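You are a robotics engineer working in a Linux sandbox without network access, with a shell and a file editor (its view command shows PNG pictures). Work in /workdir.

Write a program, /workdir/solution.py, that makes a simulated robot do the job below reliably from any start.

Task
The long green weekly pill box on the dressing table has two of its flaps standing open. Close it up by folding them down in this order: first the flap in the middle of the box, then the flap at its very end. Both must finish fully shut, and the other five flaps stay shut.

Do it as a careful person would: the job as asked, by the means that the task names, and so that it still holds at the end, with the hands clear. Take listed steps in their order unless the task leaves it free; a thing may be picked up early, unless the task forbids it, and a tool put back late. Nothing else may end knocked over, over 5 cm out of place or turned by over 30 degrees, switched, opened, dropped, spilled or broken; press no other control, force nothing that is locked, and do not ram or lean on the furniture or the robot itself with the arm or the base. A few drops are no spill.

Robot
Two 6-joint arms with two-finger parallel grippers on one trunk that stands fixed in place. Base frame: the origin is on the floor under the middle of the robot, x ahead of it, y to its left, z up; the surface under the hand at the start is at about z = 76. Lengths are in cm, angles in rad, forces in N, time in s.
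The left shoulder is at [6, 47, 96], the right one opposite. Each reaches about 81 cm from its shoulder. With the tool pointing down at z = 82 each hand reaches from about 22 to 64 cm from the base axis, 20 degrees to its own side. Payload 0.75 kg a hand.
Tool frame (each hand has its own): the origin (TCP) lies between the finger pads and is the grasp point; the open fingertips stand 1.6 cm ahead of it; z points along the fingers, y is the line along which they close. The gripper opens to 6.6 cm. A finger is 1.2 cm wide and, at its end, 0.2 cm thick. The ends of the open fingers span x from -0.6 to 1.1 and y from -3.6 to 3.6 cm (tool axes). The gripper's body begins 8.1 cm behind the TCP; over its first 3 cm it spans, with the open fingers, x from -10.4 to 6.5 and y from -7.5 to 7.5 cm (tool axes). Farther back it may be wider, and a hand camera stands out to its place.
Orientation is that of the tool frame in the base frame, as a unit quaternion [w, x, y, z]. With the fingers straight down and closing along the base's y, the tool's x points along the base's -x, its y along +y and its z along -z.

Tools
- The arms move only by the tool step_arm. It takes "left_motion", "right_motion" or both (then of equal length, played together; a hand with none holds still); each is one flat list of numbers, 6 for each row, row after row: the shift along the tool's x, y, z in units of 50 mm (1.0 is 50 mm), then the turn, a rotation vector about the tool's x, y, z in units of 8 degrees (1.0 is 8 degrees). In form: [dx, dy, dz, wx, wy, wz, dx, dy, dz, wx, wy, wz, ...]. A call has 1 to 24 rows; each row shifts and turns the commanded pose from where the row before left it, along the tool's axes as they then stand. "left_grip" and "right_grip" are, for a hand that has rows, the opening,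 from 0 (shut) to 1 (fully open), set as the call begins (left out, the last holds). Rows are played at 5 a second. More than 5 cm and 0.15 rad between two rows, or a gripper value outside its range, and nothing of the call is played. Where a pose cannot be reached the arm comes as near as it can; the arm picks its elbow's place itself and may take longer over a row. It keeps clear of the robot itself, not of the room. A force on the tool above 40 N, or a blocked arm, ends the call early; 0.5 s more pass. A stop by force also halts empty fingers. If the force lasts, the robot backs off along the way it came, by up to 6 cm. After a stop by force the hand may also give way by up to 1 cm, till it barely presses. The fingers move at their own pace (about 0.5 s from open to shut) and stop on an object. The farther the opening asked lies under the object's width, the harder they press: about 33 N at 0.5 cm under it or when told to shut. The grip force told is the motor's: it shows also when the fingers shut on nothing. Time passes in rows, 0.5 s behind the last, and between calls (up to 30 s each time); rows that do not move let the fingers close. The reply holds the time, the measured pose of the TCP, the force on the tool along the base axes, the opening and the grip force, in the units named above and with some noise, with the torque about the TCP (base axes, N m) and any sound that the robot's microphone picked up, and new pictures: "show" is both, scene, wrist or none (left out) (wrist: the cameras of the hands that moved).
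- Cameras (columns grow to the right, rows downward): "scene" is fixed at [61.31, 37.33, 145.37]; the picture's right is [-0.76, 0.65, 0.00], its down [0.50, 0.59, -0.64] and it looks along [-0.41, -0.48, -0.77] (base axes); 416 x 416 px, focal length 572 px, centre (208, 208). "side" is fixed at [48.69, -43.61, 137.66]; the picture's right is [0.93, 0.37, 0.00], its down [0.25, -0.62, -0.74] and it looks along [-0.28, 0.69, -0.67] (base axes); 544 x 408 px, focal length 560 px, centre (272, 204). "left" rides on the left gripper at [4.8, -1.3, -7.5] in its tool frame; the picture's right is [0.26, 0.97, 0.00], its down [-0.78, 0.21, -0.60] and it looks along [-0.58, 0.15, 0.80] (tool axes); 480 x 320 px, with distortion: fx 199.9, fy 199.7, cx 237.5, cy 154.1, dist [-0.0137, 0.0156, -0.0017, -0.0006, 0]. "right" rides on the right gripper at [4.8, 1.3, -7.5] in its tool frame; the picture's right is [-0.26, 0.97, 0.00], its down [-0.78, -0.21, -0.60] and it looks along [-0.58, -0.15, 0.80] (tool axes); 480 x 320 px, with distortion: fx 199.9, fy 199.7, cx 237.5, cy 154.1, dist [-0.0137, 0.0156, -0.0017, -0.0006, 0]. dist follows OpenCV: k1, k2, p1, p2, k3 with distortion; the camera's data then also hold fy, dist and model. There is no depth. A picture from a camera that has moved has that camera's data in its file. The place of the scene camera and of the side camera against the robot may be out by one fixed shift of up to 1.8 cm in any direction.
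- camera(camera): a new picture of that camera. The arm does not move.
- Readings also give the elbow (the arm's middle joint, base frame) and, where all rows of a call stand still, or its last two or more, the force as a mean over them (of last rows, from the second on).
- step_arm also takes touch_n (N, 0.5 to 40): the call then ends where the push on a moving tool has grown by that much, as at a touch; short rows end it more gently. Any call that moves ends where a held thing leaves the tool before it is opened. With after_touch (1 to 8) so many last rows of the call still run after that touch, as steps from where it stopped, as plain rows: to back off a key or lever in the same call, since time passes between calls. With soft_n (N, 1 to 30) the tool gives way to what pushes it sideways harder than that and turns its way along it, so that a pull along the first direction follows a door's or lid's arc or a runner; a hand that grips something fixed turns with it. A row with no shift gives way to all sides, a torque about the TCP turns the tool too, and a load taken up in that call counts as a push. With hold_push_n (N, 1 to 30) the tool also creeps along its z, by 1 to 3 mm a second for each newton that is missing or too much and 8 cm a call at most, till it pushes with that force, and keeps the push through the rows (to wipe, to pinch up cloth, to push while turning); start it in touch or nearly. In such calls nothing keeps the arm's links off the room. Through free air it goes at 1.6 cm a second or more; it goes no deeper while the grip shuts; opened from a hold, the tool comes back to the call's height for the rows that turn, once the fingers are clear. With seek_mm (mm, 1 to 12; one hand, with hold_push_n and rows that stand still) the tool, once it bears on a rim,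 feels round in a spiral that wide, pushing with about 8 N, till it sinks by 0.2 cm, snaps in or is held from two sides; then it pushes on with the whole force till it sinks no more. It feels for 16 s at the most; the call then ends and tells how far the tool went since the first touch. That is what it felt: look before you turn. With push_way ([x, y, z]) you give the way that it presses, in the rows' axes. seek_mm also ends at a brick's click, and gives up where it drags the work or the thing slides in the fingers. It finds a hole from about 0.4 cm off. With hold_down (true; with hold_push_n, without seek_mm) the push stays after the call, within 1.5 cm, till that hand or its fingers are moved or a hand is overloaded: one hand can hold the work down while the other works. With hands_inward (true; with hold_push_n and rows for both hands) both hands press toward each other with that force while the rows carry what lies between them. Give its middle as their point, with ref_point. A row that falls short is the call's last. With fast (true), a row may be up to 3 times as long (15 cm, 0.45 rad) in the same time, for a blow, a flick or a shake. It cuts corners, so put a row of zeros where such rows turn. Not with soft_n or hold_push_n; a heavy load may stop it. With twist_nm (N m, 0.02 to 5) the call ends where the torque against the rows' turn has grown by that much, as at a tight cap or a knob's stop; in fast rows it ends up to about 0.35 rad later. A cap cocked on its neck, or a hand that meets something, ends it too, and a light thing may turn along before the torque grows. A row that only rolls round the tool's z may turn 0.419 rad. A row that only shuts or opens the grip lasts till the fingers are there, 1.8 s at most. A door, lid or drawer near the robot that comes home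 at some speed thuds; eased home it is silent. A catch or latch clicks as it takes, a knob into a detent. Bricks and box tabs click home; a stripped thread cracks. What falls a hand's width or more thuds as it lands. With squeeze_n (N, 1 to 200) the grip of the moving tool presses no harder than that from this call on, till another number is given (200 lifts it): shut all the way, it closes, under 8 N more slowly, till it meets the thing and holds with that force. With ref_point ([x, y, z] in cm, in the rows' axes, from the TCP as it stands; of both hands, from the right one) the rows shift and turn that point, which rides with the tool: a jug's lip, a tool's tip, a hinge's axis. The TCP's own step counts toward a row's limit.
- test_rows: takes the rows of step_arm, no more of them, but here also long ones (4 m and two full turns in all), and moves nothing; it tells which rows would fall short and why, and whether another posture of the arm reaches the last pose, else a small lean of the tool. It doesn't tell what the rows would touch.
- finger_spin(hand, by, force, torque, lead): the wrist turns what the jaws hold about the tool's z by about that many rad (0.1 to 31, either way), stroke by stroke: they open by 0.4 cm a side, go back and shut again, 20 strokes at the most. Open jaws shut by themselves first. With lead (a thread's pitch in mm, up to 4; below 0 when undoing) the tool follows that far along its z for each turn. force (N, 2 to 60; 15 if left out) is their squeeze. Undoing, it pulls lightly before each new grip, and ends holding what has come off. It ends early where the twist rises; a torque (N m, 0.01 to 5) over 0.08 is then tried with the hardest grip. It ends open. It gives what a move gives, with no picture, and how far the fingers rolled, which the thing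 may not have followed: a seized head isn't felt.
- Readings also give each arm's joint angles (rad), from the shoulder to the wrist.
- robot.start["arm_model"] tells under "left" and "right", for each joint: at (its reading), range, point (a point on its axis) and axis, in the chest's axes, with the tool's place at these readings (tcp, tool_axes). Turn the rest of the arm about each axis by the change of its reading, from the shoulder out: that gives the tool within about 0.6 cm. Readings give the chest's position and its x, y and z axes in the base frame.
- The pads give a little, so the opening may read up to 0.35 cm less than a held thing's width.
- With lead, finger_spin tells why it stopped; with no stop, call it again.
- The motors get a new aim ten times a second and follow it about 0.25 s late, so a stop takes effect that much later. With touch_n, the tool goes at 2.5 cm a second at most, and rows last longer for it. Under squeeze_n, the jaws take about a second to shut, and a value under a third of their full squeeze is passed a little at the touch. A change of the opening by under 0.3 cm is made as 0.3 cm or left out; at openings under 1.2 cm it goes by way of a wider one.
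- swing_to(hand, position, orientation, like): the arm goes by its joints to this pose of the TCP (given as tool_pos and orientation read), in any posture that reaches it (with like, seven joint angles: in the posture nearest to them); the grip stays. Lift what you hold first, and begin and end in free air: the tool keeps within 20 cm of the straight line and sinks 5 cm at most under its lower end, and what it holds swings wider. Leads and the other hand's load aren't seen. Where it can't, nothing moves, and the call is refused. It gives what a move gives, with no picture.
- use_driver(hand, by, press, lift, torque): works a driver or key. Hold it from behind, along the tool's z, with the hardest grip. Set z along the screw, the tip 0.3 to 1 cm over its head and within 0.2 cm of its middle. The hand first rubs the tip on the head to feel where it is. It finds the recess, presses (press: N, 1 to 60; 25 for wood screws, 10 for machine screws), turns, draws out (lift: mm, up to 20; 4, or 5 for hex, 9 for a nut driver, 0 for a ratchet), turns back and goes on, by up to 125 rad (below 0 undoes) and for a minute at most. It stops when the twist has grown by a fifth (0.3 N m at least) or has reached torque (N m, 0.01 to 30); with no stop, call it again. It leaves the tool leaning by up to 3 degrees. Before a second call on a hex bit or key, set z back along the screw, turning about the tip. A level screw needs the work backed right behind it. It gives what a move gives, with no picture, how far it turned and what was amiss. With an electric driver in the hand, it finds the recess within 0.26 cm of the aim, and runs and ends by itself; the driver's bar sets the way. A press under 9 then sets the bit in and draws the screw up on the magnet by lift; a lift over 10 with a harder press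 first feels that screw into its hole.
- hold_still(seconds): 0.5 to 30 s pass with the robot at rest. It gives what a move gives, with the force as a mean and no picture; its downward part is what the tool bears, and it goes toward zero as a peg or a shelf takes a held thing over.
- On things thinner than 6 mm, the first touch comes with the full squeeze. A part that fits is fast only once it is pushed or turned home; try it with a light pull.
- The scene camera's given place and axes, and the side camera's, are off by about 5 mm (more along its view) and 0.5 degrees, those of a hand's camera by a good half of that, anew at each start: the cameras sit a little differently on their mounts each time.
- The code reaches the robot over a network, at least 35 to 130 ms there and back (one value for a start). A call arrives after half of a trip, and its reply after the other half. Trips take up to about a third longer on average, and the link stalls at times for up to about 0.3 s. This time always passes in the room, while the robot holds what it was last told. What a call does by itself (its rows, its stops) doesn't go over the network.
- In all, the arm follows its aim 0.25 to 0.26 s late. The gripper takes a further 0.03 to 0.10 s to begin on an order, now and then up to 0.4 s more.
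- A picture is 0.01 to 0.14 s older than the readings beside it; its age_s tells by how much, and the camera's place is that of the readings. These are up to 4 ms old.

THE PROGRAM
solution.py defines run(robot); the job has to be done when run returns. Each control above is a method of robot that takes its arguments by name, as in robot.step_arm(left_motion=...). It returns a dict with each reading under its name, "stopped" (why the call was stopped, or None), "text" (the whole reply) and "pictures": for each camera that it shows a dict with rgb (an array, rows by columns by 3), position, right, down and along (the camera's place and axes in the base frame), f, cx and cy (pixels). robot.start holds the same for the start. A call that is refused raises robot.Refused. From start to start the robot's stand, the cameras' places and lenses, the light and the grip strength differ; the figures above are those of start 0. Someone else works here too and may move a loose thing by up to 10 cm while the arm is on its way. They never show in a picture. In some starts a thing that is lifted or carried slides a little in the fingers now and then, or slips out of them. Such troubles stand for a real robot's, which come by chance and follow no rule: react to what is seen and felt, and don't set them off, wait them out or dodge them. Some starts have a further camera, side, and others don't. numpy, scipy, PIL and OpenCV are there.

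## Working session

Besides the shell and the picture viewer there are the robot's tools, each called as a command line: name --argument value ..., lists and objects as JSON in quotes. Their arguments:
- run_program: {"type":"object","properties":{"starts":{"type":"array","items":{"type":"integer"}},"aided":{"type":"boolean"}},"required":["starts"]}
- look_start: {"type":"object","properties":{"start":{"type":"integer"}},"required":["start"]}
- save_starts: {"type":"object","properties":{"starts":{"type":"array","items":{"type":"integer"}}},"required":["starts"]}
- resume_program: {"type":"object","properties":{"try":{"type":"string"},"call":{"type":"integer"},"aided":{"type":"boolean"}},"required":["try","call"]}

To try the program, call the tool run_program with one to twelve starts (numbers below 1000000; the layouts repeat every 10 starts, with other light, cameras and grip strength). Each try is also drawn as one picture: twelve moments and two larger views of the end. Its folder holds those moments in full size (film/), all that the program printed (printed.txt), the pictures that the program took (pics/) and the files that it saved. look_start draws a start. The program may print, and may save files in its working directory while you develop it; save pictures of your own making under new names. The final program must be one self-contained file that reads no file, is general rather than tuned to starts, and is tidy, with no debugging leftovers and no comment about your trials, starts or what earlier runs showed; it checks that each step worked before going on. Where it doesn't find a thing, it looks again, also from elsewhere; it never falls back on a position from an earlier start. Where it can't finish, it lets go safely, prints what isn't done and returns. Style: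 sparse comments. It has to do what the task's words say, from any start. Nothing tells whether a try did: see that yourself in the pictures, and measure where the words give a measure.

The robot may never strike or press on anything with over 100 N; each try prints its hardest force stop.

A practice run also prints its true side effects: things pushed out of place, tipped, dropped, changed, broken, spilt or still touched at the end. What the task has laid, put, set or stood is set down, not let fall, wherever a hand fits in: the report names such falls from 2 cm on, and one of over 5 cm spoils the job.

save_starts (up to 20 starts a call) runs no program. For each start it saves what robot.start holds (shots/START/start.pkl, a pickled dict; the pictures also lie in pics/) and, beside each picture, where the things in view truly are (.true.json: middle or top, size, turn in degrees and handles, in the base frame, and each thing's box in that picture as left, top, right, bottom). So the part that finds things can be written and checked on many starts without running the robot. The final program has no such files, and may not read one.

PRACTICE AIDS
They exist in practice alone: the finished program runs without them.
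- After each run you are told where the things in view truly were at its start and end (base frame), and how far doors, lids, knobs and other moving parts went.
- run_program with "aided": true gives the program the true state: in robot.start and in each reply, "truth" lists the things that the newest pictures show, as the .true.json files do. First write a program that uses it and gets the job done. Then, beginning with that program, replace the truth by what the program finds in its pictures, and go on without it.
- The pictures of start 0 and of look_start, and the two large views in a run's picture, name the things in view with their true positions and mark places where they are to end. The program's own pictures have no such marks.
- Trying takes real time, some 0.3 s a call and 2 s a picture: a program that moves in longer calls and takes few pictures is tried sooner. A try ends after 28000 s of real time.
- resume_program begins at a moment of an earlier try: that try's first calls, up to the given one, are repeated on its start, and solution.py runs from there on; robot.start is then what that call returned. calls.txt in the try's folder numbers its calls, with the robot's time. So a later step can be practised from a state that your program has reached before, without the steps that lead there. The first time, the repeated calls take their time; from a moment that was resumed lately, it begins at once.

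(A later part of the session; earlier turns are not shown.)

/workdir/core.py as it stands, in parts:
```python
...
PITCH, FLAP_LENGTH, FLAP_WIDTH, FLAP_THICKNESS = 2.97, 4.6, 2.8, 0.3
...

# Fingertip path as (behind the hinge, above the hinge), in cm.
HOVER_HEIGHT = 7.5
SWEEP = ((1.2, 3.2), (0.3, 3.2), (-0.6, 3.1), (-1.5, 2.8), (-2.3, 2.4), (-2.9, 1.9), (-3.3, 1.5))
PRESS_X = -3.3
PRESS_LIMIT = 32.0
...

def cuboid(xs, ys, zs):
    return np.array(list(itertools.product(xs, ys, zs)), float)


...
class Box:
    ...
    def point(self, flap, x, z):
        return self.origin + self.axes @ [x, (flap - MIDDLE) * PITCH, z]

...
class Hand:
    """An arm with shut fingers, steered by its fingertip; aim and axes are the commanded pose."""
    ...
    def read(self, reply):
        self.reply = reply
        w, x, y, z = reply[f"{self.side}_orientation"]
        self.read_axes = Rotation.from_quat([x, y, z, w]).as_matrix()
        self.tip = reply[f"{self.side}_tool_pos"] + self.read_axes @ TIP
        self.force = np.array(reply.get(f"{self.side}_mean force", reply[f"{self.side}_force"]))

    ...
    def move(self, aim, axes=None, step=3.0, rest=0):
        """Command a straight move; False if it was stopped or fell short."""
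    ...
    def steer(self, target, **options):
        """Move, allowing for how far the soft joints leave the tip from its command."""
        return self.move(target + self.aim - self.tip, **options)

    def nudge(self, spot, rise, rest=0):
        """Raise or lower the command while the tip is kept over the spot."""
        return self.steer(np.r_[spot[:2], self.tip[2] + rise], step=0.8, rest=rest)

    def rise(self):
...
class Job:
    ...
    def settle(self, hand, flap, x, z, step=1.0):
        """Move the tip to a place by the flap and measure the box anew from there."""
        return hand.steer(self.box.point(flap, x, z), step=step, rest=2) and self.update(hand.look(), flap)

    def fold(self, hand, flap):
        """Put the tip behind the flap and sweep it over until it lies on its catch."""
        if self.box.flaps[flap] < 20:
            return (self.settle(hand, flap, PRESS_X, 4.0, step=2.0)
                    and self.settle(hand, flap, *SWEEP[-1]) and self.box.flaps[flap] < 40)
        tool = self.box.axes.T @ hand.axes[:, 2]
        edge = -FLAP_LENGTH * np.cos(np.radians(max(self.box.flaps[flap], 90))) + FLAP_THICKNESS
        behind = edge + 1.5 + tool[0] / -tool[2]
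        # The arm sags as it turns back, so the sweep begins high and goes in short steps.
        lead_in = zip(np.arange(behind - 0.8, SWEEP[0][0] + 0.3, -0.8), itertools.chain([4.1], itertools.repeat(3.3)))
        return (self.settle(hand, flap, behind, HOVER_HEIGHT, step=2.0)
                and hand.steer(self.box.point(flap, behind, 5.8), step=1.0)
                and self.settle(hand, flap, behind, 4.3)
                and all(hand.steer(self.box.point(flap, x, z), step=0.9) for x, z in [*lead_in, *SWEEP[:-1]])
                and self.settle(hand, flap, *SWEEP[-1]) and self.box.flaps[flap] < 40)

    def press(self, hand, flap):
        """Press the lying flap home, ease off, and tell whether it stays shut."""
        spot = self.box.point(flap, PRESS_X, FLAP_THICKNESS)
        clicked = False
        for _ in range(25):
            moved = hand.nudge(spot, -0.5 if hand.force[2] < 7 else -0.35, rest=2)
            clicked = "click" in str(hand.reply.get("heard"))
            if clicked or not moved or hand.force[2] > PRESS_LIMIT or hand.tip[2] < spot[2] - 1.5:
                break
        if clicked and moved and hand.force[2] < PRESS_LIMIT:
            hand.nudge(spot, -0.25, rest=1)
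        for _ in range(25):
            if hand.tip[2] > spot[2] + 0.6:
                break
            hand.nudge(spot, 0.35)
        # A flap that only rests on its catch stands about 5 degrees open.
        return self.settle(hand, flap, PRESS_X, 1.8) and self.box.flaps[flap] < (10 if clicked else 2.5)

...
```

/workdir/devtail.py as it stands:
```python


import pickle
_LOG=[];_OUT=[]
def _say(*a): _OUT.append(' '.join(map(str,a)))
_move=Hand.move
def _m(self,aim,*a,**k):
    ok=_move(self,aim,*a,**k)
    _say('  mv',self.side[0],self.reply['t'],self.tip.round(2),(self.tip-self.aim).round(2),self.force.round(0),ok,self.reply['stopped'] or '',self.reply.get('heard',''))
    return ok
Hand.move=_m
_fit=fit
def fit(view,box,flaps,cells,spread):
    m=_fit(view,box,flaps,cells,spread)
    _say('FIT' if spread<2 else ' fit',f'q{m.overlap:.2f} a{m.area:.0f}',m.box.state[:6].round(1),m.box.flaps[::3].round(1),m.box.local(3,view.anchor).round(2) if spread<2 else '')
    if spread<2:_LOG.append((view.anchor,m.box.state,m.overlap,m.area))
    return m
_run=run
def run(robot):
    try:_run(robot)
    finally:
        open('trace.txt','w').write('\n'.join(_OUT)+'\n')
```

```bash
cd /workdir && cat runs/005_start25/trace.txt | head -120; ls runs/005_start25 runs/005_start25/pics
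```

```text
 fit q0.72 a81 [37.  -7.6 78.4 -1.6  0.1  0. ] [100. 100.   0.] 
 fit q0.72 a80 [36.9 -7.1 78.2 -0.9  0.5  0.2] [100. 100.   0.] 
 fit q0.95 a94 [37.1 -7.4 78.4  0.7 -0.  -0. ] [  0. 100. 100.] 
 fit q0.95 a94 [37.1 -7.4 78.5  0.6 -0.1 -0. ] [  0. 100. 100.] 
 fit q0.76 a73 [  32.6   -7.2   78.4 -180.4    0.     0.2] [100. 100.   0.] 
 fit q0.77 a72 [ 3.210e+01 -7.200e+00  7.830e+01 -1.806e+02  1.000e-01  6.000e-01] [100. 100.   0.] 
 fit q0.67 a71 [ 3.270e+01 -7.700e+00  7.840e+01 -1.803e+02  1.000e-01  2.000e-01] [  0. 100. 100.] 
 fit q0.67 a70 [  32.2   -7.2   78.1 -180.1    0.5    0.5] [  0. 100. 100.] 
 fit q0.68 a79 [37.  -8.4 78.4 -1.2 -0.   0.1] [100. 100.   0.] 
 fit q0.73 a80 [36.8 -7.2 78.4 -0.9  0.3  0.2] [100. 100.   0.] 
 fit q0.64 a77 [36.9 -9.1 78.3  4.2 -0.4  0.1] [  0. 100. 100.] 
 fit q0.95 a94 [37.1 -7.9 78.5  0.8 -0.4  0.1] [  0. 100. 100.] 
 fit q0.76 a74 [  32.6   -7.3   78.4 -180.4    0.     0.2] [100. 100.   0.] 
 fit q0.77 a72 [ 3.210e+01 -7.200e+00  7.830e+01 -1.805e+02  1.000e-01  6.000e-01] [100. 100.   0.] 
 fit q0.66 a71 [ 3.270e+01 -8.100e+00  7.830e+01 -1.802e+02  1.000e-01  2.000e-01] [  0. 100. 100.] 
 fit q0.67 a70 [  32.2   -7.4   78.1 -180.1    0.3    0.5] [  0. 100. 100.] 
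 fit q0.69 a89 [37.5 -6.7 78.4 -4.1  0.1 -0.1] [100. 100.   0.] 
 fit q0.70 a89 [38.  -6.1 78.5 -2.5  0.5 -0.3] [100. 100.   0.] 
 fit q0.93 a106 [37.4 -6.7 78.4  0.1  0.  -0. ] [  0. 100. 100.] 
 fit q0.93 a104 [37.4 -6.7 78.5  0.   0.  -0.1] [  0. 100. 100.] 
 fit q0.76 a82 [ 3.290e+01 -6.800e+00  7.840e+01 -1.816e+02 -1.000e-01  2.000e-01] [100. 100.   0.] 
 fit q0.77 a81 [ 3.240e+01 -6.900e+00  7.840e+01 -1.813e+02 -1.000e-01  4.000e-01] [100. 100.   0.] 
 fit q0.72 a79 [ 3.300e+01 -6.800e+00  7.840e+01 -1.803e+02  1.000e-01  2.000e-01] [  0. 100. 100.] 
 fit q0.71 a77 [  32.4   -6.4   78.4 -180.3    0.4    0.6] [  0. 100. 100.] 
 fit q0.62 a41 [ 66.3  14.4  78.4 -92.1  -0.   -0.2] [100. 100.   0.] 
 fit q0.62 a41 [ 67.1  14.5  78.5 -92.2  -0.1  -0.6] [100. 100.   0.] 
 fit q0.57 a42 [ 63.8  14.5  78.4 -93.7  -0.   -0.2] [  0. 100. 100.] 
 fit q0.55 a42 [ 62.7  14.7  78.6 -94.4  -0.1  -0.5] [  0. 100. 100.] 
 fit q0.60 a42 [66.8 18.6 78.4 90.2  0.  -0.1] [100. 100.   0.] 
 fit q0.60 a42 [66.7 18.5 78.6 90.6  0.  -0.2] [100. 100.   0.] 
 fit q0.62 a42 [66.2 18.6 78.4 88.4  0.  -0.1] [  0. 100. 100.] 
 fit q0.62 a42 [66.7 19.  78.4 88.   0.2 -0.3] [  0. 100. 100.] 
 fit q0.75 a183 [38.3 -5.9 77.3 -0.2  3.1  0.3] [100. 100.   0.] 
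 fit q0.75 a181 [38.  -5.2 77.2 -0.2  4.2  1. ] [100. 100.   0.] 
 fit q0.92 a190 [38.1 -6.7 78.8  1.9 -0.6  0.8] [  0. 100. 100.] 
 fit q0.92 a188 [38.  -6.7 78.7  2.3 -0.6  1. ] [  0. 100. 100.] 
 fit q0.82 a158 [  33.8   -7.3   78.4 -179.6   -1.1    1. ] [100. 100.   0.] 
 fit q0.83 a158 [  34.    -7.4   78.6 -179.3   -1.4    0.2] [100. 100.   0.] 
 fit q0.72 a148 [  33.2   -5.5   77.8 -180.4    4.1    2. ] [  0. 100. 100.] 
 fit q0.74 a149 [  32.8   -4.9   77.4 -179.9    5.1    2.9] [  0. 100. 100.] 
 fit q0.58 a42 [ 62.1  14.1  81.2 -90.   -3.3  -3. ] [100. 100.   0.] 
 fit q0.59 a35 [ 58.1  12.3  84.4 -89.8  -7.   -3.3] [100. 100.   0.] 
 fit q0.55 a42 [ 62.6  14.4  80.7 -87.9  -2.9  -2.9] [  0. 100. 100.] 
 fit q0.57 a36 [ 58.5  12.7  84.1 -87.4  -6.   -3.5] [  0. 100. 100.] 
 fit q0.54 a43 [62.3 17.8 80.7 90.5 -4.8 -2.4] [100. 100.   0.] 
 fit q0.54 a37 [58.8 15.7 83.4 89.9 -9.5 -3.4] [100. 100.   0.] 
 fit q0.53 a42 [60.9 17.1 81.5 91.2 -6.4 -2.6] [  0. 100. 100.] 
 fit q0.51 a34 [ 57.5  15.1  84.5  91.2 -11.4  -3.1] [  0. 100. 100.] 
 fit q0.78 a125 [37.8 -6.9 79.4 -6.6 -1.8 -0. ] [100. 100.   0.] 
 fit q0.79 a120 [37.2 -7.4 79.2 -6.4 -3.   1.5] [100. 100.   0.] 
 fit q0.96 a155 [38.1 -6.5 78.4  0.2 -1.5 -0.8] [  0. 100. 100.] 
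 fit q0.96 a153 [38.  -6.5 78.5  0.3 -1.3 -0.7] [  0. 100. 100.] 
 fit q0.80 a122 [ 32.7  -8.2  78.8 174.3  -5.5   3.1] [100. 100.   0.] 
 fit q0.81 a119 [ 31.9  -8.9  78.2 174.7  -7.3   4.9] [100. 100.   0.] 
 fit q0.71 a111 [ 32.9  -7.2  79.3 179.2  -2.8   2.9] [  0. 100. 100.] 
 fit q0.72 a107 [ 32.7  -7.8  78.6 179.6  -4.1   3.6] [  0. 100. 100.] 
 fit q0.72 a128 [ 37.8 -13.   75.7  -5.1 -13.6   0.8] [100. 100.   0.] 
 fit q0.77 a132 [ 37.7 -13.2  76.4  -4.9 -16.5   0.5] [100. 100.   0.] 
 fit q0.79 a141 [ 38.7 -12.2  75.   -6.4 -13.1   0.1] [  0. 100. 100.] 
 fit q0.89 a152 [ 38.5 -12.3  76.1   1.1 -14.5  -1.6] [  0. 100. 100.] 
 fit q0.79 a138 [ 33.7 -11.4  76.7 172.4 -12.8   1.2] [100. 100.   0.] 
 fit q0.80 a125 [ 33.2 -11.8  77.3 175.3 -13.8   1.6] [100. 100.   0.] 
 fit q0.70 a118 [ 33.7 -11.9  76.8 176.8 -11.    1. ] [  0. 100. 100.] 
 fit q0.73 a114 [ 33.3 -11.9  77.4 179.2 -13.4   1.7] [  0. 100. 100.] 
  mv l 4.2 [30.08 29.86 98.62] [ 0.08 -0.14 -0.38] [12. -9.  4.] True  
  mv r 6.4 [35.   -7.63 91.57] [-0.   -0.02  0.17] [ -9. -14.  -2.] True  
 fit q0.74 a128 [36.4 -6.6 78.4 -2.2 -1.3  5.5] [100. 100.   0.] 
 fit q0.74 a116 [35.6 -6.6 78.8 -2.2 -1.3  9. ] [100. 100.   0.] 
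 fit q0.96 a150 [37.6 -6.4 78.5  0.  -1.3  0.3] [  0. 100. 100.] 
 fit q0.96 a147 [37.4 -6.5 78.6  0.  -1.5  1. ] [  0. 100. 100.] 
 fit q0.83 a110 [  33.5   -6.8   78.5 -180.8   -2.8   -1. ] [100. 100.   0.] 
 fit q0.83 a109 [  33.7   -7.4   78.6 -180.1   -4.7   -2.1] [100. 100.   0.] 
 fit q0.72 a105 [  33.7   -6.7   78.7 -180.4   -1.3   -1.3] [  0. 100. 100.] 
 fit q0.73 a103 [  33.8   -6.4   78.6 -180.2   -0.9   -1.9] [  0. 100. 100.] 
 fit q0.51 a80 [59.9 16.8 78.9 79.2 -6.  -2.9] [100. 100.   0.] 
 fit q0.52 a76 [59.7 15.7 78.8 76.7 -7.6 -3.4] [100. 100.   0.] 
 fit q0.55 a94 [61.  20.  78.8 85.1 -0.8 -2.1] [  0. 100. 100.] 
 fit q0.55 a94 [61.  19.9 79.2 84.8 -0.5 -2. ] [  0. 100. 100.] 
 fit q0.53 a66 [ 62.2  14.8  77.3 -94.7  -6.4  -4.7] [100. 100.   0.] 
 fit q0.54 a71 [ 62.4  13.6  77.7 -94.   -8.5  -6.8] [100. 100.   0.] 
 fit q0.51 a72 [ 61.1  14.6  77.4 -94.5  -7.6  -5.2] [  0. 100. 100.] 
 fit q0.52 a81 [ 62.3  15.1  76.4 -92.5  -9.   -7. ] [  0. 100. 100.] 
FIT q0.96 a145 [37.2 -6.5 78.6  0.1 -1.4  1.7] [  0.  100.5 102.9] [-2.22 -1.13 12.93]
  mv r 8.6 [ 34.18 -15.31  84.79] [-0.16  0.08 -0.69] [11. 14. -4.] True  
  mv r 10.0 [ 34.7  -15.28  83.03] [0.21 0.21 0.7 ] [1. 3. 5.] True  
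  mv r 11.4 [ 34.53 -15.29  79.84] [0.4  0.34 0.69] [3. 2. 6.] True  
  mv r 12.6 [ 34.39 -15.45  79.46] [0.46 0.3  0.71] [3. 2. 6.] True  
  mv r 13.8 [ 34.29 -15.43  78.99] [0.41 0.28 0.64] [3. 2. 6.] True  
  mv r 15.0 [ 34.32 -15.39  78.79] [0.4  0.3  0.84] [ 1.  0. 10.] True  
  mv r 16.4 [ 33.89 -15.42  78.79] [0.83 0.54 0.65] [13. 13.  6.] True  
  mv r 17.8 [ 31.99 -16.01  78.59] [0.24 0.44 0.51] [5. 8. 6.] True  
  mv r 19.0 [ 31.75 -16.36  78.31] [0.28 0.24 0.34] [4. 5. 4.] True  
  mv r 20.4 [ 30.7  -16.72  77.63] [ 0.14 -0.07 -0.06] [ 7.  7. -0.] True  
  mv r 21.1 [ 30.53 -16.75  77.68] [-0.16 -0.41 -0.51] [-4. -6. -6.] True  
  mv r 21.9 [ 30.93 -16.31  78.23] [-0.06 -0.31 -0.46] [-3. -6. -6.] True  
  mv r 22.8 [ 30.82 -16.44  78.29] [-0.07 -0.33 -0.9 ] [ 2.  1. -9.] True  
  mv r 23.6 [ 30.76 -16.47  78.76] [-0.14 -0.39 -0.93] [ 2. -0. -9.] True  
  mv r 24.3 [ 30.72 -16.54  79.2 ] [-0.26 -0.52 -0.99] [-1. -3. -9.] True  
  mv r 25.1 [ 30.82 -16.47  79.63] [-0.27 -0.58 -1.06] [ -1.  -2. -10.] True  
  mv r 25.9 [ 30.78 -16.44  80.12] [-0.33 -0.61 -1.07] [ -0.  -2. -10.] True  
  mv r 26.7 [ 30.88 -16.31  80.67] [-0.28 -0.5  -1.02] [ -2.  -3. -10.] True  
  mv r 28.3 [ 30.94 -16.01  86.92] [-0.22 -0.21 -0.98] [ -0.  -1. -10.] True  
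  mv r 30.1 [35.17 -7.57 91.88] [0.17 0.04 0.48] [-10. -14.  -3.] True  
DRAGGED
  mv r 31.9 [39.72 -6.69 85.86] [-0.07 -0.16  0.2 ] [-12. -13.   1.] True  
FIT q0.98 a120 [38.3 -6.9 78.5  0.3 -1.5  0.9] [  0.  108.  108.9] [1.41 0.19 7.37]
  mv r 33.3 [41.05 -6.88 84.42] [-0.06 -0.18  0.33] [-12. -15.   2.] True  
  mv r 34.7 [41.35 -6.51 83.14] [0.24 0.19 0.68] [-3. -2.  5.] True  
FIT q0.97 a79 [38.3 -6.9 78.5  0.1 -1.2  2. ] [  0.  108.4 108. ] [3.04 0.35 4.66]
  mv r 35.9 [40.26 -7.13 81.31] [ 0.24 -0.09 -0.59] [14. 15.  0.] True  
  mv r 36.7 [39.29 -7.14 80.87] [ 0.02 -0.37 -1.4 ] [15. 16. -5.] True  
  mv r 37.7 [38.63 -6.56 81.6 ] [ 0.04 -0.07 -1.48] [12. 15. -6.] True  
  mv r 38.7 [37.84 -7.   81.7 ] [ 0.17 -0.21 -1.36] [14. 16. -2.] True  
  mv r 39.7 [36.82 -6.89 81.32] [ 0.18 -0.24 -1.33] [14. 17. -4.] True  
  mv r 40.7 [35.93 -6.9  80.82] [ 0.1  -0.27 -1.39] [13. 17. -4.] True  
  mv r 41.5 [35.5  -6.91 80.39] [ 0.19 -0.32 -1.38] [13. 16. -5.] True  
  mv r 42.6 [34.9  -6.95 80.06] [ 0.08 -0.41 -1.3 ] [12. 16. -4.] True  
FIT q0.94 a129 [35.6 -6.8 78.4 -5.9 -1.8  0.1] [  0.   95.2 103.3] [-0.66 -0.18  1.66]
  mv r 44.4 [34.87 -6.98 86.14] [ 0.04 -0.43 -1.76] [-1. -2. -9.] True  
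  mv r 45.8 [35.17 -8.   89.73] [-0.1  -0.01 -1.64] [-1. -1. -9.] True  
runs/005_start25:
calls.txt
film
film.png
pics
printed.txt
solution.py
trace.txt

runs/005_start25/pics:
000_left.json
000_left.png
000_right.json
000_right.png
000_scene.json
000_scene.png
000_side.json
000_side.png
004_right.json
004_right.png
030_right.json
030_right.png
033_right.json
033_right.png
044_right.json
044_right.png
047_right.json
047_right.png
050_right.json
050_right.png
052_right.json
052_right.png
056_right.json
056_right.png
065_right.json
065_right.png
084_right.json
084_right.png
089_left.json
089_left.png
091_left.json
091_left.png
095_left.json
095_left.png
105_left.json
105_left.png
138_left.json
138_left.png
143_right.json
143_right.png
144_right.json
144_right.png
```

```bash
cd /workdir && cat mont.py && python -c "
from mont import mont
import cv2
ims=[cv2.imread(f'runs/005_start25/pics/{n}.png') for n in ['030_right','033_right','044_right','047_right','050_right','052_right']]
import numpy as np
top=np.hstack(ims[:3]);bot=np.hstack(ims[3:])
cv2.imwrite('/tmp/m.png',np.vstack([top,bot]))
"; sed -n 120,220p runs/005_start25/trace.txt | grep -v '^ fit'
```

```text
import sys,pickle,numpy as np,cv2
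def mont(ims,cols,path,size=None):
    h=max(i.shape[0] for i in ims);w=max(i.shape[1] for i in ims)
    rows=(len(ims)+cols-1)//cols
    M=np.zeros((rows*h,cols*w,3),np.uint8)
    for k,i in enumerate(ims):
        M[k//cols*h:k//cols*h+i.shape[0],k%cols*w:k%cols*w+i.shape[1]]=i
    cv2.imwrite(path,M[...,::-1])
if __name__=='__main__':
    for cam in ['scene','side','left','right']:
        ims=[]
        for s in range(12):
            d=pickle.load(open(f'shots/{s}/start.pkl','rb'))
            if cam in d['pictures']:
                im=d['pictures'][cam]['rgb'].copy()
                cv2.putText(im,str(s),(5,20),0,0.7,(255,255,0),2)
                ims.append(im)
        mont(ims,4 if cam=='scene' else 3,f'pics/m_{cam}.png')
  mv r 45.8 [35.17 -8.   89.73] [-0.1  -0.01 -1.64] [-1. -1. -9.] True  
  mv r 47.5 [32.35 -7.42 90.52] [ 0.29  0.02 -0.97] [12. 16. -0.] True  
FIT q0.96 a137 [35.4 -6.8 78.6 -5.8 -1.6  0.5] [  0.   48.6 106.3] [-2.92 -0.95 11.92]
  mv r 49.6 [36.76 -7.18 87.52] [-0.2  -0.2   0.45] [-11. -13.   0.] True  
FIT q0.98 a111 [35.5 -6.8 78.5 -5.9 -1.4  0.8] [  0.   48.8 105.3] [ 1.33 -0.26  8.98]
  mv r 51.2 [37.69 -6.68 84.69] [0.13 0.09 0.8 ] [-1. -2.  5.] True  
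  mv r 52.5 [37.45 -6.98 82.89] [0.22 0.09 0.85] [2. 4. 6.] True  
FIT q0.95 a101 [35.6 -6.7 78.4 -6.2 -1.   0.7] [  0.    7.9 104.6] [ 1.91 -0.08  4.44]
  mv r 53.7 [36.95 -6.79 81.77] [0.42 0.12 0.97] [3. 3. 5.] True  
  mv r 54.7 [35.72 -7.01 80.74] [ 0.28 -0.16  0.07] [7. 9. 1.] True  
  mv r 55.7 [34.91 -6.74 80.66] [ 0.22 -0.26 -0.81] [ 6.  7. -4.] True  
  mv r 56.7 [34.1  -6.51 81.04] [ 0.25 -0.24 -1.02] [11. 14. -6.] True  
  mv r 57.5 [33.21 -6.62 80.82] [ 0.18 -0.41 -1.05] [12. 16. -4.] True  
  mv r 58.4 [32.8  -6.34 80.63] [ 0.3  -0.36 -0.76] [10. 14. -2.] True  
  mv r 59.5 [32.33 -6.21 80.21] [ 0.35 -0.22 -0.5 ] [ 8. 12. -1.] True  
FIT q0.91 a108 [35.5 -6.8 78.4 -5.9 -1.6  0.8] [  0.   22.7 103.1] [-3.2   0.24  1.79]
  mv r 60.9 [32.19 -6.29 79.86] [ 0.34 -0.08 -0.35] [ 8. 11. -1.] True  
  mv r 62.1 [32.17 -6.31 79.7 ] [ 0.31  0.04 -0.01] [ 6. 10.  1.] True  
  mv r 63.3 [32.2  -6.24 79.61] [0.31 0.23 0.4 ] [3. 6. 3.] True  
  mv r 64.5 [32.2  -6.42 79.24] [0.3  0.25 0.53] [3. 6. 4.] True  
  mv r 65.7 [32.29 -6.33 79.1 ] [0.4  0.36 0.89] [2. 4. 6.] True  
  mv r 66.9 [32.35 -6.25 78.98] [0.55 0.55 1.27] [ 3.  4. 12.] True  
  mv r 68.1 [32.36 -6.25 78.75] [0.7  0.73 1.39] [ 4.  6. 13.] True  click
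  mv r 69.1 [32.37 -6.23 78.73] [0.88 0.94 1.62] [ 6.  9. 16.] True  
  mv r 69.9 [32.25 -6.39 78.76] [0.92 0.99 1.3 ] [10. 16. 11.] True  
  mv r 70.7 [32.15 -6.51 78.75] [0.87 0.92 0.94] [ 9. 14.  5.] True  
  mv r 71.5 [32.08 -6.66 78.76] [0.74 0.69 0.6 ] [6. 9. 4.] True  
  mv r 72.3 [31.91 -6.96 78.76] [0.45 0.17 0.25] [-2. -3.  1.] True  
  mv r 73.1 [32.01 -6.8  79.15] [ 0.26 -0.2   0.29] [-10. -14.   2.] True  
  mv r 73.9 [32.25 -6.4  79.55] [ 0.31 -0.16  0.34] [ -9. -14.   1.] True  
  mv r 75.1 [32.1  -6.66 79.53] [ 0.2  -0.39 -0.35] [-6. -9. -2.] True  
FIT q0.91 a106 [35.2 -7.5 78.4 -6.1 -1.5  0.4] [  0.   -0.6 103.3] [-3.15  0.49  1.13]
  mv r 77.0 [31.75 -6.81 86.4 ] [-0.14 -0.54 -1.5 ] [ -1.  -2. -10.] True  
  mv r 79.8 [ 30.34 -29.53  99.11] [0.34 0.47 0.11] [11.  8.  2.] True  
  mv l 82.8 [33.21  3.16 91.72] [-0.02  0.34  0.43] [-10.  18.  -4.] True  
FIT q0.97 a155 [35.8 -7.8 78.5 -3.5 -0.5  0.4] [  0.    0.  104.7] [-3.26 10.8  13.22]
  mv l 85.1 [39.3   0.59 85.92] [-0.13  0.04  0.35] [-16.  21.  -2.] True  
FIT q0.98 a27 [35.8 -8.  78.7 -3.7 -0.2  0.8] [  0.    0.  105.2] [2.93 8.85 7.26]
  mv l 86.2 [39.55  0.33 85.07] [-0.02 -0.28  0.96] [ 3. -6.  6.] True  
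  mv l 87.8 [39.49  0.56 83.03] [ 0.04 -0.36  1.03] [ 3. -5.  6.] True  
FIT q0.99 a31 [35.9 -8.  78.6 -4.   0.5  1.2] [  0.    0.  105.7] [3.01 8.78 4.46]
  mv l 88.8 [39.04  0.92 81.94] [ 0.31 -0.18  0.3 ] [ 8. -9.  4.] True  
  mv l 89.8 [37.47  1.32 80.14] [ 0.07  0.32 -1.32] [ 14. -20.  -2.] True  
  mv l 91.0 [36.58  1.18 81.04] [-0.15  0.62 -2.05] [-1.  3. -9.] True  
  mv l 92.0 [35.97  0.75 81.85] [-0.08  0.44 -1.86] [ 2. -3. -7.] True  
  mv l 93.0 [35.06  0.8  81.82] [-0.02  0.24 -1.4 ] [ 15. -22.  -4.] True  
  mv l 94.0 [34.28  1.13 80.99] [ 0.05  0.31 -1.38] [ 14. -21.  -5.] True  
  mv l 94.8 [33.64  1.06 80.49] [ 0.08  0.27 -1.36] [ 13. -21.  -4.] True  
  mv l 96.0 [33.26  1.14 80.02] [ 0.13  0.28 -1.41] [ 13. -21.  -5.] True  
FIT q0.96 a112 [36.1 -7.7 78.3 -3.4 -0.4 -0.1] [ 0.   0.  21.9] [-3.41  8.68  1.69]
  mv l 97.3 [33.2   1.24 79.71] [-0.06  0.16 -1.22] [ 12. -19.  -4.] True  
  mv l 98.5 [33.32  1.04 79.76] [-0.12 -0.16 -0.66] [  7. -13.  -1.] True  
  mv l 99.7 [33.38  1.38 79.25] [-0.13 -0.13 -0.67] [  8. -15.  -2.] True  
  mv l 100.9 [33.42  1.32 79.14] [-0.09 -0.17 -0.28] [  7. -12.  -0.] True  
  mv l 102.1 [33.5   1.21 79.11] [ 0.03 -0.32  0.19] [ 5. -9.  2.] True  
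  mv l 103.2 [33.44  1.31 78.89] [ 0.09 -0.37  0.47] [  7. -12.   5.] True  
  mv l 104.5 [33.51  1.18 78.87] [ 0.21 -0.55  0.95] [ 5. -9.  8.] True  
  mv l 105.6 [33.53  1.16 78.82] [ 0.35 -0.74  1.25] [  8. -13.  11.] True  
  mv l 106.8 [33.54  1.17 78.83] [ 0.51 -0.93  1.6 ] [  8. -13.  13.] True  
  mv l 108.2 [33.54  1.17 78.82] [ 0.66 -1.12  1.95] [  9. -15.  14.] True  
  mv l 109.4 [33.52  1.18 78.81] [ 0.8  -1.29  2.29] [ 10. -16.  15.] True  
  mv l 110.6 [33.53  1.18 78.8 ] [ 0.94 -1.47  2.63] [ 10. -16.  17.] True  
  mv l 111.8 [33.53  1.2  78.78] [ 1.09 -1.62  2.96] [ 10. -15.  19.] True  
  mv l 113.0 [33.46  1.24 78.61] [ 1.16 -1.74  3.14] [ 10. -17.  19.] True  click
  mv l 113.9 [33.44  1.26 78.57] [ 1.21 -1.84  3.35] [ 11. -17.  20.] True  
  mv l 114.7 [33.39  1.39 78.59] [ 1.21 -1.8   3.02] [ 12. -18.  17.] True  
  mv l 115.5 [33.33  1.45 78.6 ] [ 1.16 -1.71  2.68] [ 10. -15.  15.] True  
  mv l 116.3 [33.25  1.59 78.61] [ 1.03 -1.47  2.34] [  6. -11.  12.] True  
  mv l 117.1 [33.1   1.87 78.6 ] [ 0.74 -0.96  1.98] [-4.  8. 12.] True  
  mv l 117.9 [33.08  1.89 78.62] [ 0.44 -0.42  1.64] [-9. 16. 10.] True  
  mv l 118.7 [33.22  1.62 78.61] [ 0.27 -0.16  1.28] [-10.  18.   8.] True  
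  mv l 119.5 [33.35  1.42 78.62] [ 0.24 -0.1   0.94] [-9. 18.  6.] True  
  mv l 120.3 [33.32  1.42 78.64] [ 0.17 -0.04  0.62] [-11.  19.   3.] True  
  mv l 121.1 [33.19  1.43 78.65] [-0.02  0.04  0.28] [-10.  16.   1.] True  
  mv l 121.9 [33.24  1.32 78.95] [-0.17 -0.    0.23] [-9. 16.  1.] True  
  mv l 122.7 [33.4   1.29 79.24] [-0.16 -0.07  0.17] [-10.  17.   2.] True  
  mv l 123.9 [33.35  1.62 79.23] [-0.2   0.2  -0.73] [-2.  3. -4.] True  
FIT q0.96 a110 [36.1 -7.6 78.3 -3.3 -0.  -0.5] [0.  0.  0.4] [-3.31  9.07  0.94]
  mv l 125.8 [33.41  1.73 86.12] [-0.14  0.31 -1.78] [-1.  2. -9.] True  
  mv l 129.0 [30.16 29.62 98.63] [ 0.16 -0.38 -0.37] [11. -9.  2.] True  
  mv r 131.6 [33.04 -8.45 91.59] [0.01 0.13 0.42] [ -8. -13.  -2.] True  
FIT q0.98 a144 [34.7 -7.3 78.6 -5.6 -1.4  1.4] [0.  1.8 0. ] [-1.59 -1.28 12.96]
  mv r 134.6 [ 30.41 -29.72  99.08] [0.41 0.28 0.08] [11.  9.  2.] True  
```

View /tmp/m.png

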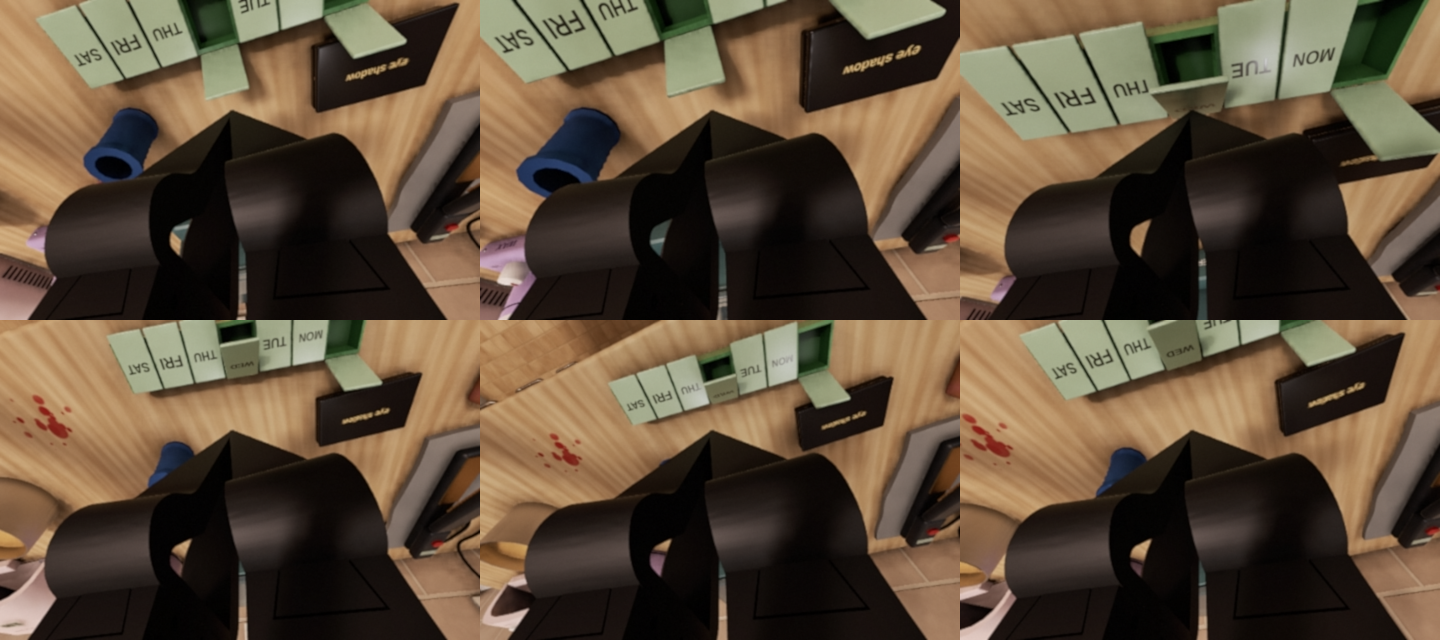

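```bash
cd /workdir && python - <<'E'
import json
d=json.load(open('shots/2/pics/000_scene.true.json')) if __import__('os').path.exists('shots/2/pics/000_scene.true.json') else None
import glob
print(glob.glob('shots/2/**/*.json',recursive=True))
for t in (d if isinstance(d,list) else d.get('things',d)):
    if 'pill' in str(t).lower() or 'flap' in str(t).lower(): print(t)
E
grep -n truth aided_v1.py | head; for s in 20 21 22; do echo == $s; grep -E '^FIT' runs/004_start$s/trace.txt; done
```

```text
['shots/2/pics/000_left.json', 'shots/2/pics/000_side.true.json', 'shots/2/pics/000_scene.json', 'shots/2/pics/000_scene.true.json', 'shots/2/pics/000_right.true.json', 'shots/2/pics/000_left.true.json', 'shots/2/pics/000_side.json', 'shots/2/pics/000_right.json']
{'name': 'pill organizer', 'centre': [36.0, -7.0, 77.2], 'size': [21.0, 4.0, 2.4], 'yaw': -90.0, 'tilt': 0, 'foot_top_z': [76.0, 78.4], 'box': [68, 329, 251, 381]}
33:    t=r.get('truth',[])
== 20
FIT q0.96 a141 [42.3 -1.7 78.9  0.7 -1.8  1.4] [  0.   99.6 102.1] [-3.65 -2.43 13.24]
FIT q0.97 a99 [42.9 -1.8 78.7  0.6 -1.9 -1.6] [ 0.  96.5 95.9] [ 2.   -0.14  7.29]
FIT q0.96 a57 [42.9 -1.8 78.4  0.2 -1.4 -3.4] [ 0.  94.5 92.7] [3.12 0.08 3.68]
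FIT q0.93 a102 [42.6 -1.7 78.7  0.6 -1.8  0.9] [  0.  17. 100.] [-2.92  0.    1.34]
FIT q0.94 a100 [42.4 -2.3 78.7  0.7 -1.9  0.7] [ 0.  -0.4 99.5] [-3.17  0.57  1.48]
FIT q0.96 a151 [42.9 -2.3 78.8  0.6 -1.6  1.8] [ 0.   0.  99.4] [-3.86 10.29 13.  ]
FIT q0.97 a24 [43.  -2.4 78.9  0.3 -1.6  1.5] [ 0.   0.  99.4] [2.81 8.72 7.59]
FIT q0.98 a32 [43.  -2.3 78.8 -0.3 -0.4  1.4] [ 0.   0.  99.2] [2.73 8.89 3.44]
FIT q0.95 a116 [43.1 -2.4 78.6  0.  -0.8  0.9] [ 0.   0.  27.4] [-3.28  9.01  1.76]
FIT q0.96 a120 [42.5 -1.8 78.7  0.3 -1.2  1.3] [0.  0.  1.5] [-2.62  8.29  1.32]
FIT q0.98 a139 [41.8 -1.6 79.   0.6 -1.   0.7] [ 0.  -0.7  0. ] [-2.33 -3.63 12.52]
== 21
FIT q0.94 a131 [ 37.9 -11.9  78.1   2.    3.7   2.8] [  0.   98.7 102.8] [-3.48 -0.37 13.99]
FIT q0.96 a97 [ 37.9 -12.2  78.    2.6   3.3   2.6] [ 0.  99.  99.2] [2.45 0.03 7.12]
FIT q0.95 a69 [ 38.1 -12.2  77.6   2.7   3.5  -1.1] [ 0.  95.8 94.5] [2.76 0.15 3.85]
FIT q0.95 a99 [ 37.9 -11.9  77.8   3.4   2.8   2.5] [ 0.  13.4 98.9] [-3.03 -0.18  1.46]
FIT q0.96 a110 [ 37.3 -12.8  77.9   3.4   3.    1.5] [  0.   -2.2 100.1] [-2.55  0.86  1.76]
FIT q0.97 a137 [ 37.4 -13.2  78.3   2.3   1.9   3.9] [ 0.   0.  98.8] [-3.32  7.89 12.58]
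FIT q0.97 a138 [ 37.4 -13.1  78.3   2.2   2.9   4.8] [  0.    0.  100.8] [2.59 8.88 7.48]
FIT q0.96 a109 [ 37.6 -13.1  78.    2.2   3.9   4.7] [  0.    0.  100.9] [2.66 8.94 3.71]
FIT q0.96 a80 [ 37.7 -12.8  77.9   2.8   2.8   3.5] [ 0.   0.  16.9] [-3.42  8.66  1.61]
FIT q0.98 a98 [ 37.4 -13.8  77.9   3.    2.8   2.8] [ 0.   0.  -1.3] [-2.8   9.84  1.63]
FIT q0.98 a135 [ 36.4 -14.1  78.    2.9   2.7   5.1] [0.  2.6 0. ] [-2.16 -0.73 11.95]
== 22
FIT q0.97 a142 [37.9 -6.7 78.4  1.7  0.6  2. ] [  0.   99.5 101.7] [-2.43 -2.76 13.56]
FIT q0.96 a98 [38.2 -6.9 78.3  1.8  0.5  1.4] [ 0.  98.8 98.4] [2.07 0.11 7.19]
FIT q0.95 a64 [38.6 -6.9 77.8  1.3  0.7 -3.6] [ 0.  93.5 91.2] [2.77 0.36 4.33]
FIT q0.95 a119 [38.2 -6.7 78.2  2.1  0.1  1.2] [ 0. 18. 99.] [-2.79 -0.1   1.28]
FIT q0.96 a122 [37.7 -7.5 78.2  2.   0.2  1. ] [ 0.  -2.3 99.4] [-2.68  0.77  1.69]
FIT q0.95 a138 [37.9 -8.4 78.4  0.3 -0.9  1.3] [ 0.   0.  97.8] [-3.46 11.17 13.13]
FIT q0.98 a26 [37.9 -8.4 78.2 -0.1 -0.7  0.7] [ 0.   0.  97.4] [2.45 8.65 7.73]
FIT q0.97 a31 [37.8 -8.5 78.  -0.1  0.1  1.4] [ 0.   0.  98.5] [2.74 8.84 3.5 ]
FIT q0.95 a115 [37.7 -8.6 78.  -0.6  0.5  0.8] [ 0.   0.  10.1] [-3.31  9.02  1.58]
FIT q0.96 a114 [37.6 -7.3 78.1  0.1 -0.6  0.8] [0.  0.  0.9] [-3.08  7.63  1.66]
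FIT q0.98 a139 [37.3 -6.1 78.4  2.   0.5  1.6] [0.  0.2 0. ] [-2.96 -2.49 12.74]
```

```bash
cd /workdir && cp core.py core_v2.py && python - <<'E'
s=open('core.py').read()
old=s[s.index("# Fingertip path as"):s.index("PRESS_X = ")]
new='''# Fingertip path as (behind the hinge, above the hinge), in cm.
HOVER_HEIGHT = 7.5
SWEEP = ((0.3, 3.4), (-0.6, 3.2), (-1.5, 2.8), (-2.3, 2.4), (-2.9, 1.9), (-3.3, 1.5))
'''
s=s.replace(old,new)
old=s[s.index("    def fold(self"):s.index("    def press(self")]
new='''    def fold(self, hand, flap):
        """Put the tip behind the flap and sweep it over until it lies on its catch."""
        if self.box.flaps[flap] < 20:
            return (self.settle(hand, flap, PRESS_X, 4.0, step=2.0)
                    and self.settle(hand, flap, *SWEEP[-1]) and self.box.flaps[flap] < 40)
        tool = self.box.axes.T @ hand.axes[:, 2]
        edge = -FLAP_LENGTH * np.cos(np.radians(max(self.box.flaps[flap], 90))) + FLAP_THICKNESS
        behind = edge + 1.6 + 1.4 * tool[0] / -tool[2]
        if not (self.settle(hand, flap, behind, HOVER_HEIGHT, step=2.0)
                and hand.steer(self.box.point(flap, behind, 5.5))
                and self.settle(hand, flap, behind, 3.0)):
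            return False
        # Rising first takes up the joints' slack, so that the tip does not sag in the sweep.
        hand.ease_up(self.box.point(flap, behind, SWEEP[0][1]))
        path = subdivide([(behind, SWEEP[0][1]), *SWEEP], 0.5)
        return (all(hand.steer(self.box.point(flap, x, z)) for x, z in path[:-1])
                and self.settle(hand, flap, *path[-1]) and self.box.flaps[flap] < 40)

'''
s=s.replace(old,new)
s=s.replace('''        for _ in range(25):
            if hand.tip[2] > spot[2] + 0.6:
                break
            hand.nudge(spot, 0.35)
''','''        hand.ease_up(spot + [0, 0, 0.6])
''')
s=s.replace('''        """Raise or lower the command while the tip is kept over the spot."""
        return self.steer(np.r_[spot[:2], self.tip[2] + rise], step=0.8, rest=rest)
''','''        """Raise or lower the command while the tip is kept within 2 mm of a line through the spot."""
        off = (spot - self.tip)[:2]
        off *= max(0, 1 - 0.2 / max(np.linalg.norm(off), 1e-6))
        return self.move(self.aim + np.r_[off, rise], rest=rest)

    def ease_up(self, spot):
        for _ in range(25):
            if self.tip[2] > spot[2] or not self.nudge(spot, 0.35):
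                break
''')
s=s.replace('''def cuboid(xs''','''def subdivide(corners, step):
    """Points along a polyline, at most a step apart, without the first corner."""
    corners = np.array(corners)
    lengths = np.r_[0, np.cumsum(np.linalg.norm(np.diff(corners, axis=0), axis=1))]
    stations = np.linspace(0, lengths[-1], int(np.ceil(lengths[-1] / step)) + 1)[1:]
    return np.transpose([np.interp(stations, lengths, values) for values in corners.T])


def cuboid(xs''')
s=s.replace("hand.steer(self.box.point(flap, behind, 5.5))","hand.steer(self.box.point(flap, behind, 5.5), step=1.0)")
open('core.py','w').write(s)
E
cat > truthtail.py <<'E'


_mv2=Hand.move
def _m2(self,aim,*a,**k):
    ok=_mv2(self,aim,*a,**k)
    if self.tip[2]<84 and 'truth' in self.robot.start:
        r=self.robot.camera(camera=self.side)
        for t in r.get('truth',[]):
            if 'pill' in t['name']: _OUT[-1]+=f"  TRUE {t['centre']} {t['yaw']} {t['tilt']}"
    return ok
Hand.move=_m2
E
cat core.py devtail.py truthtail.py > solution.py; python -c "import solution"
```

```text
(no output)
```

run_program --starts '[25,21]' --aided true

```text
start 25: the program ran to its end; ended at 126 s after 205 calls; force stops 0; side effects: none; picture: runs/006_start25/film.png
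truly, at the start (base frame, cm): spare green wednesday lid middle [38.5, -7.0, 80.7], turned to 100.0 degrees (shut 0.0, open 115.0); spare green sunday lid middle [38.5, 1.9, 80.7], turned to 100.0 degrees (shut 0.0, open 115.0); spare green monday lid middle [35.7, -1.1, 78.6], turned to -0.0 degrees (shut 0.0, open 115.0); spare green saturday lid middle [35.7, -15.9, 78.6], turned to -0.0 degrees (shut 0.0, open 115.0); hair roller middle [44.0, -18.0, 79.1], turned -180.0 degrees; eye shadow lid middle [43.9, 5.0, 77.5], turned to -0.0 degrees (shut 0.0, open 115.0); spare green friday lid middle [35.7, -12.9, 78.6], turned to -0.0 degrees (shut 0.0, open 115.0); spare green tuesday lid middle [35.7, -4.0, 78.6], turned to -0.0 degrees (shut 0.0, open 115.0); eye shadow middle [44.0, 5.0, 76.5], turned -90.0 degrees; spare green thursday lid middle [35.7, -10.0, 78.6], turned to -0.0 degrees (shut 0.0, open 115.0); makeup sponge middle [44.0, 19.0, 77.4]; pill organizer middle [36.0, -7.0, 77.2], turned -90.0 degrees; remover pot lid middle [53.0, -26.9, 79.4], turned to -0.0 degrees (shut 0.0, open 150.0); remover pad pot middle [53.0, -27.0, 77.5], turned -180.0 degrees; roller case button middle [60.0, -17.0, 80.3], slid to -0.0 (shut 0.0, open 0.3); flat iron jaw middle [60.9, 19.7, 81.6], turned to 12.0 degrees (shut 12.0, open 0.0)
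truly, at the end (base frame, cm): spare green wednesday lid middle [35.2, -7.2, 78.6], turned to -0.0 degrees (shut 0.0, open 115.0); spare green sunday lid middle [35.2, 1.7, 78.6], turned to -0.0 degrees (shut 0.0, open 115.0); hair brush middle [39.0, 40.0, 77.0], turned -100.0 degrees; spare green saturday lid middle [35.1, -16.1, 78.6], turned to -0.0 degrees (shut 0.0, open 115.0); hair roller middle [44.0, -18.0, 79.1], turned -180.0 degrees; spare green friday lid middle [35.2, -13.1, 78.6], turned to -0.0 degrees (shut 0.0, open 115.0); makeup sponge middle [44.0, 19.0, 77.4]; wax pot middle [45.0, -44.0, 79.5], turned -180.0 degrees; spare green thursday lid middle [35.2, -10.1, 78.6], turned to -0.0 degrees (shut 0.0, open 115.0); remover pot lid middle [53.0, -26.9, 79.4], turned to -0.0 degrees (shut 0.0, open 150.0); remover pad pot middle [53.0, -27.0, 77.5], turned -180.0 degrees; pill organizer middle [35.5, -7.2, 77.2], turned -90.0 degrees; spare green tuesday lid middle [35.2, -4.2, 78.6], turned to -0.0 degrees (shut 0.0, open 115.0); wax warmer dial middle [58.5, -38.0, 80.0], turned to 0.0 degrees (shut 0.0, open 120.0); eye shadow lid middle [43.9, 5.0, 77.5], turned to -0.0 degrees (shut 0.0, open 115.0); spare green monday lid middle [35.2, -1.2, 78.6], turned to -0.0 degrees (shut 0.0, open 115.0)
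truly, parts that move: spare green wednesday lid turns from 0 (shut) to 115 (open) degrees: 100 at the start, -0 to 100 on the way, -0 at the end; spare green sunday lid turns from 0 (shut) to 115 (open) degrees: 100 at the start, -0 to 100.1 on the way, -0 at the end; spare green monday lid turns from 0 (shut) to 115 (open) degrees: -0 at the start, -0 to -0 on the way, -0 at the end; spare green saturday lid turns from 0 (shut) to 115 (open) degrees: -0 at the start, -0 to -0 on the way, -0 at the end; eye shadow lid turns from 0 (shut) to 115 (open) degrees: -0 at the start, -0 to -0 on the way, -0 at the end; spare green friday lid turns from 0 (shut) to 115 (open) degrees: -0 at the start, -0 to -0 on the way, -0 at the end; spare green tuesday lid turns from 0 (shut) to 115 (open) degrees: -0 at the start, -0 to -0 on the way, -0 at the end; spare green thursday lid turns from 0 (shut) to 115 (open) degrees: -0 at the start, -0 to -0 on the way, -0 at the end
Both flaps are shut: the middle one first, then the end one.

start 21: the program ran to its end; ended at 93 s after 153 calls; force stops 0; side effects: none; picture: runs/006_start21/film.png
truly, at the start (base frame, cm): spare green wednesday lid middle [38.5, -12.0, 80.7], turned to 100.0 degrees (shut 0.0, open 115.0); spare green sunday lid middle [38.5, -3.1, 80.7], turned to 100.0 degrees (shut 0.0, open 115.0); spare green saturday lid middle [35.7, -20.9, 78.6], turned to -0.0 degrees (shut 0.0, open 115.0); spare green friday lid middle [35.7, -18.0, 78.6], turned to -0.0 degrees (shut 0.0, open 115.0); spare green thursday lid middle [35.7, -15.0, 78.6], turned to -0.0 degrees (shut 0.0, open 115.0); hair roller middle [44.0, -23.0, 79.1], turned 180.0 degrees; spare green monday lid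 middle [35.7, -6.1, 78.6], turned to -0.0 degrees (shut 0.0, open 115.0); spare green tuesday lid middle [35.7, -9.0, 78.6], turned to -0.0 degrees (shut 0.0, open 115.0); pill organizer middle [36.0, -12.0, 77.2], turned -90.0 degrees; eye shadow lid middle [43.9, 0.0, 77.5], turned to -0.0 degrees (shut 0.0, open 115.0); makeup sponge middle [44.0, 14.0, 77.4]; eye shadow middle [44.0, 0.0, 76.5], turned -90.0 degrees; remover pot lid middle [53.0, -31.9, 79.4], turned to -0.0 degrees (shut 0.0, open 150.0); remover pad pot middle [53.0, -32.0, 77.5], turned 180.0 degrees; roller case button middle [60.0, -22.0, 80.3], slid to -0.0 (shut 0.0, open 0.3); hair brush middle [39.0, 35.0, 77.0], turned -100.0 degrees
truly, at the end (base frame, cm): spare green wednesday lid middle [34.6, -13.6, 78.6], turned to -0.0 degrees (shut 0.0, open 115.0); spare green sunday lid middle [34.6, -4.7, 78.6], turned to -0.0 degrees (shut 0.0, open 115.0); spare green saturday lid middle [34.6, -22.6, 78.6], turned to -0.0 degrees (shut 0.0, open 115.0); spare green friday lid middle [34.6, -19.6, 78.6], turned to -0.0 degrees (shut 0.0, open 115.0); hair brush middle [39.0, 35.0, 77.0], turned -100.0 degrees; spare green thursday lid middle [34.6, -16.6, 78.6], turned to -0.0 degrees (shut 0.0, open 115.0); hair roller middle [44.0, -23.0, 79.1], turned 180.0 degrees; pill organizer middle [34.9, -13.6, 77.2], turned -90.0 degrees; spare green tuesday lid middle [34.6, -10.7, 78.6], turned to -0.0 degrees (shut 0.0, open 115.0); spare green monday lid middle [34.6, -7.7, 78.6], turned to -0.0 degrees (shut 0.0, open 115.0); makeup sponge middle [44.0, 14.0, 77.4]; wax pot middle [45.0, -49.0, 79.5], turned 180.0 degrees; flat iron jaw middle [60.9, 14.7, 81.6], turned to 12.0 degrees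 (shut 12.0, open 0.0); eye shadow lid middle [43.9, 0.0, 77.5], turned to -0.0 degrees (shut 0.0, open 115.0); diffuser button middle [62.2, 42.2, 78.8], slid to -0.0 (shut 0.0, open 0.3); eye shadow middle [44.0, 0.0, 76.5], turned -90.0 degrees
truly, parts that move: spare green wednesday lid turns from 0 (shut) to 115 (open) degrees: 100 at the start, -0 to 100 on the way, -0 at the end; spare green sunday lid turns from 0 (shut) to 115 (open) degrees: 100 at the start, -0 to 100.1 on the way, -0 at the end; spare green saturday lid turns from 0 (shut) to 115 (open) degrees: -0 at the start, -0 to -0 on the way, -0 at the end; spare green friday lid turns from 0 (shut) to 115 (open) degrees: -0 at the start, -0 to -0 on the way, -0 at the end; spare green thursday lid turns from 0 (shut) to 115 (open) degrees: -0 at the start, -0 to -0 on the way, -0 at the end; spare green monday lid turns from 0 (shut) to 115 (open) degrees: -0 at the start, -0 to -0 on the way, -0 at the end; spare green tuesday lid turns from 0 (shut) to 115 (open) degrees: -0 at the start, -0 to -0 on the way, -0 at the end; eye shadow lid turns from 0 (shut) to 115 (open) degrees: -0 at the start, -0 to -0 on the way, -0 at the end
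Both flaps are shut: the middle one first, then the end one.
```

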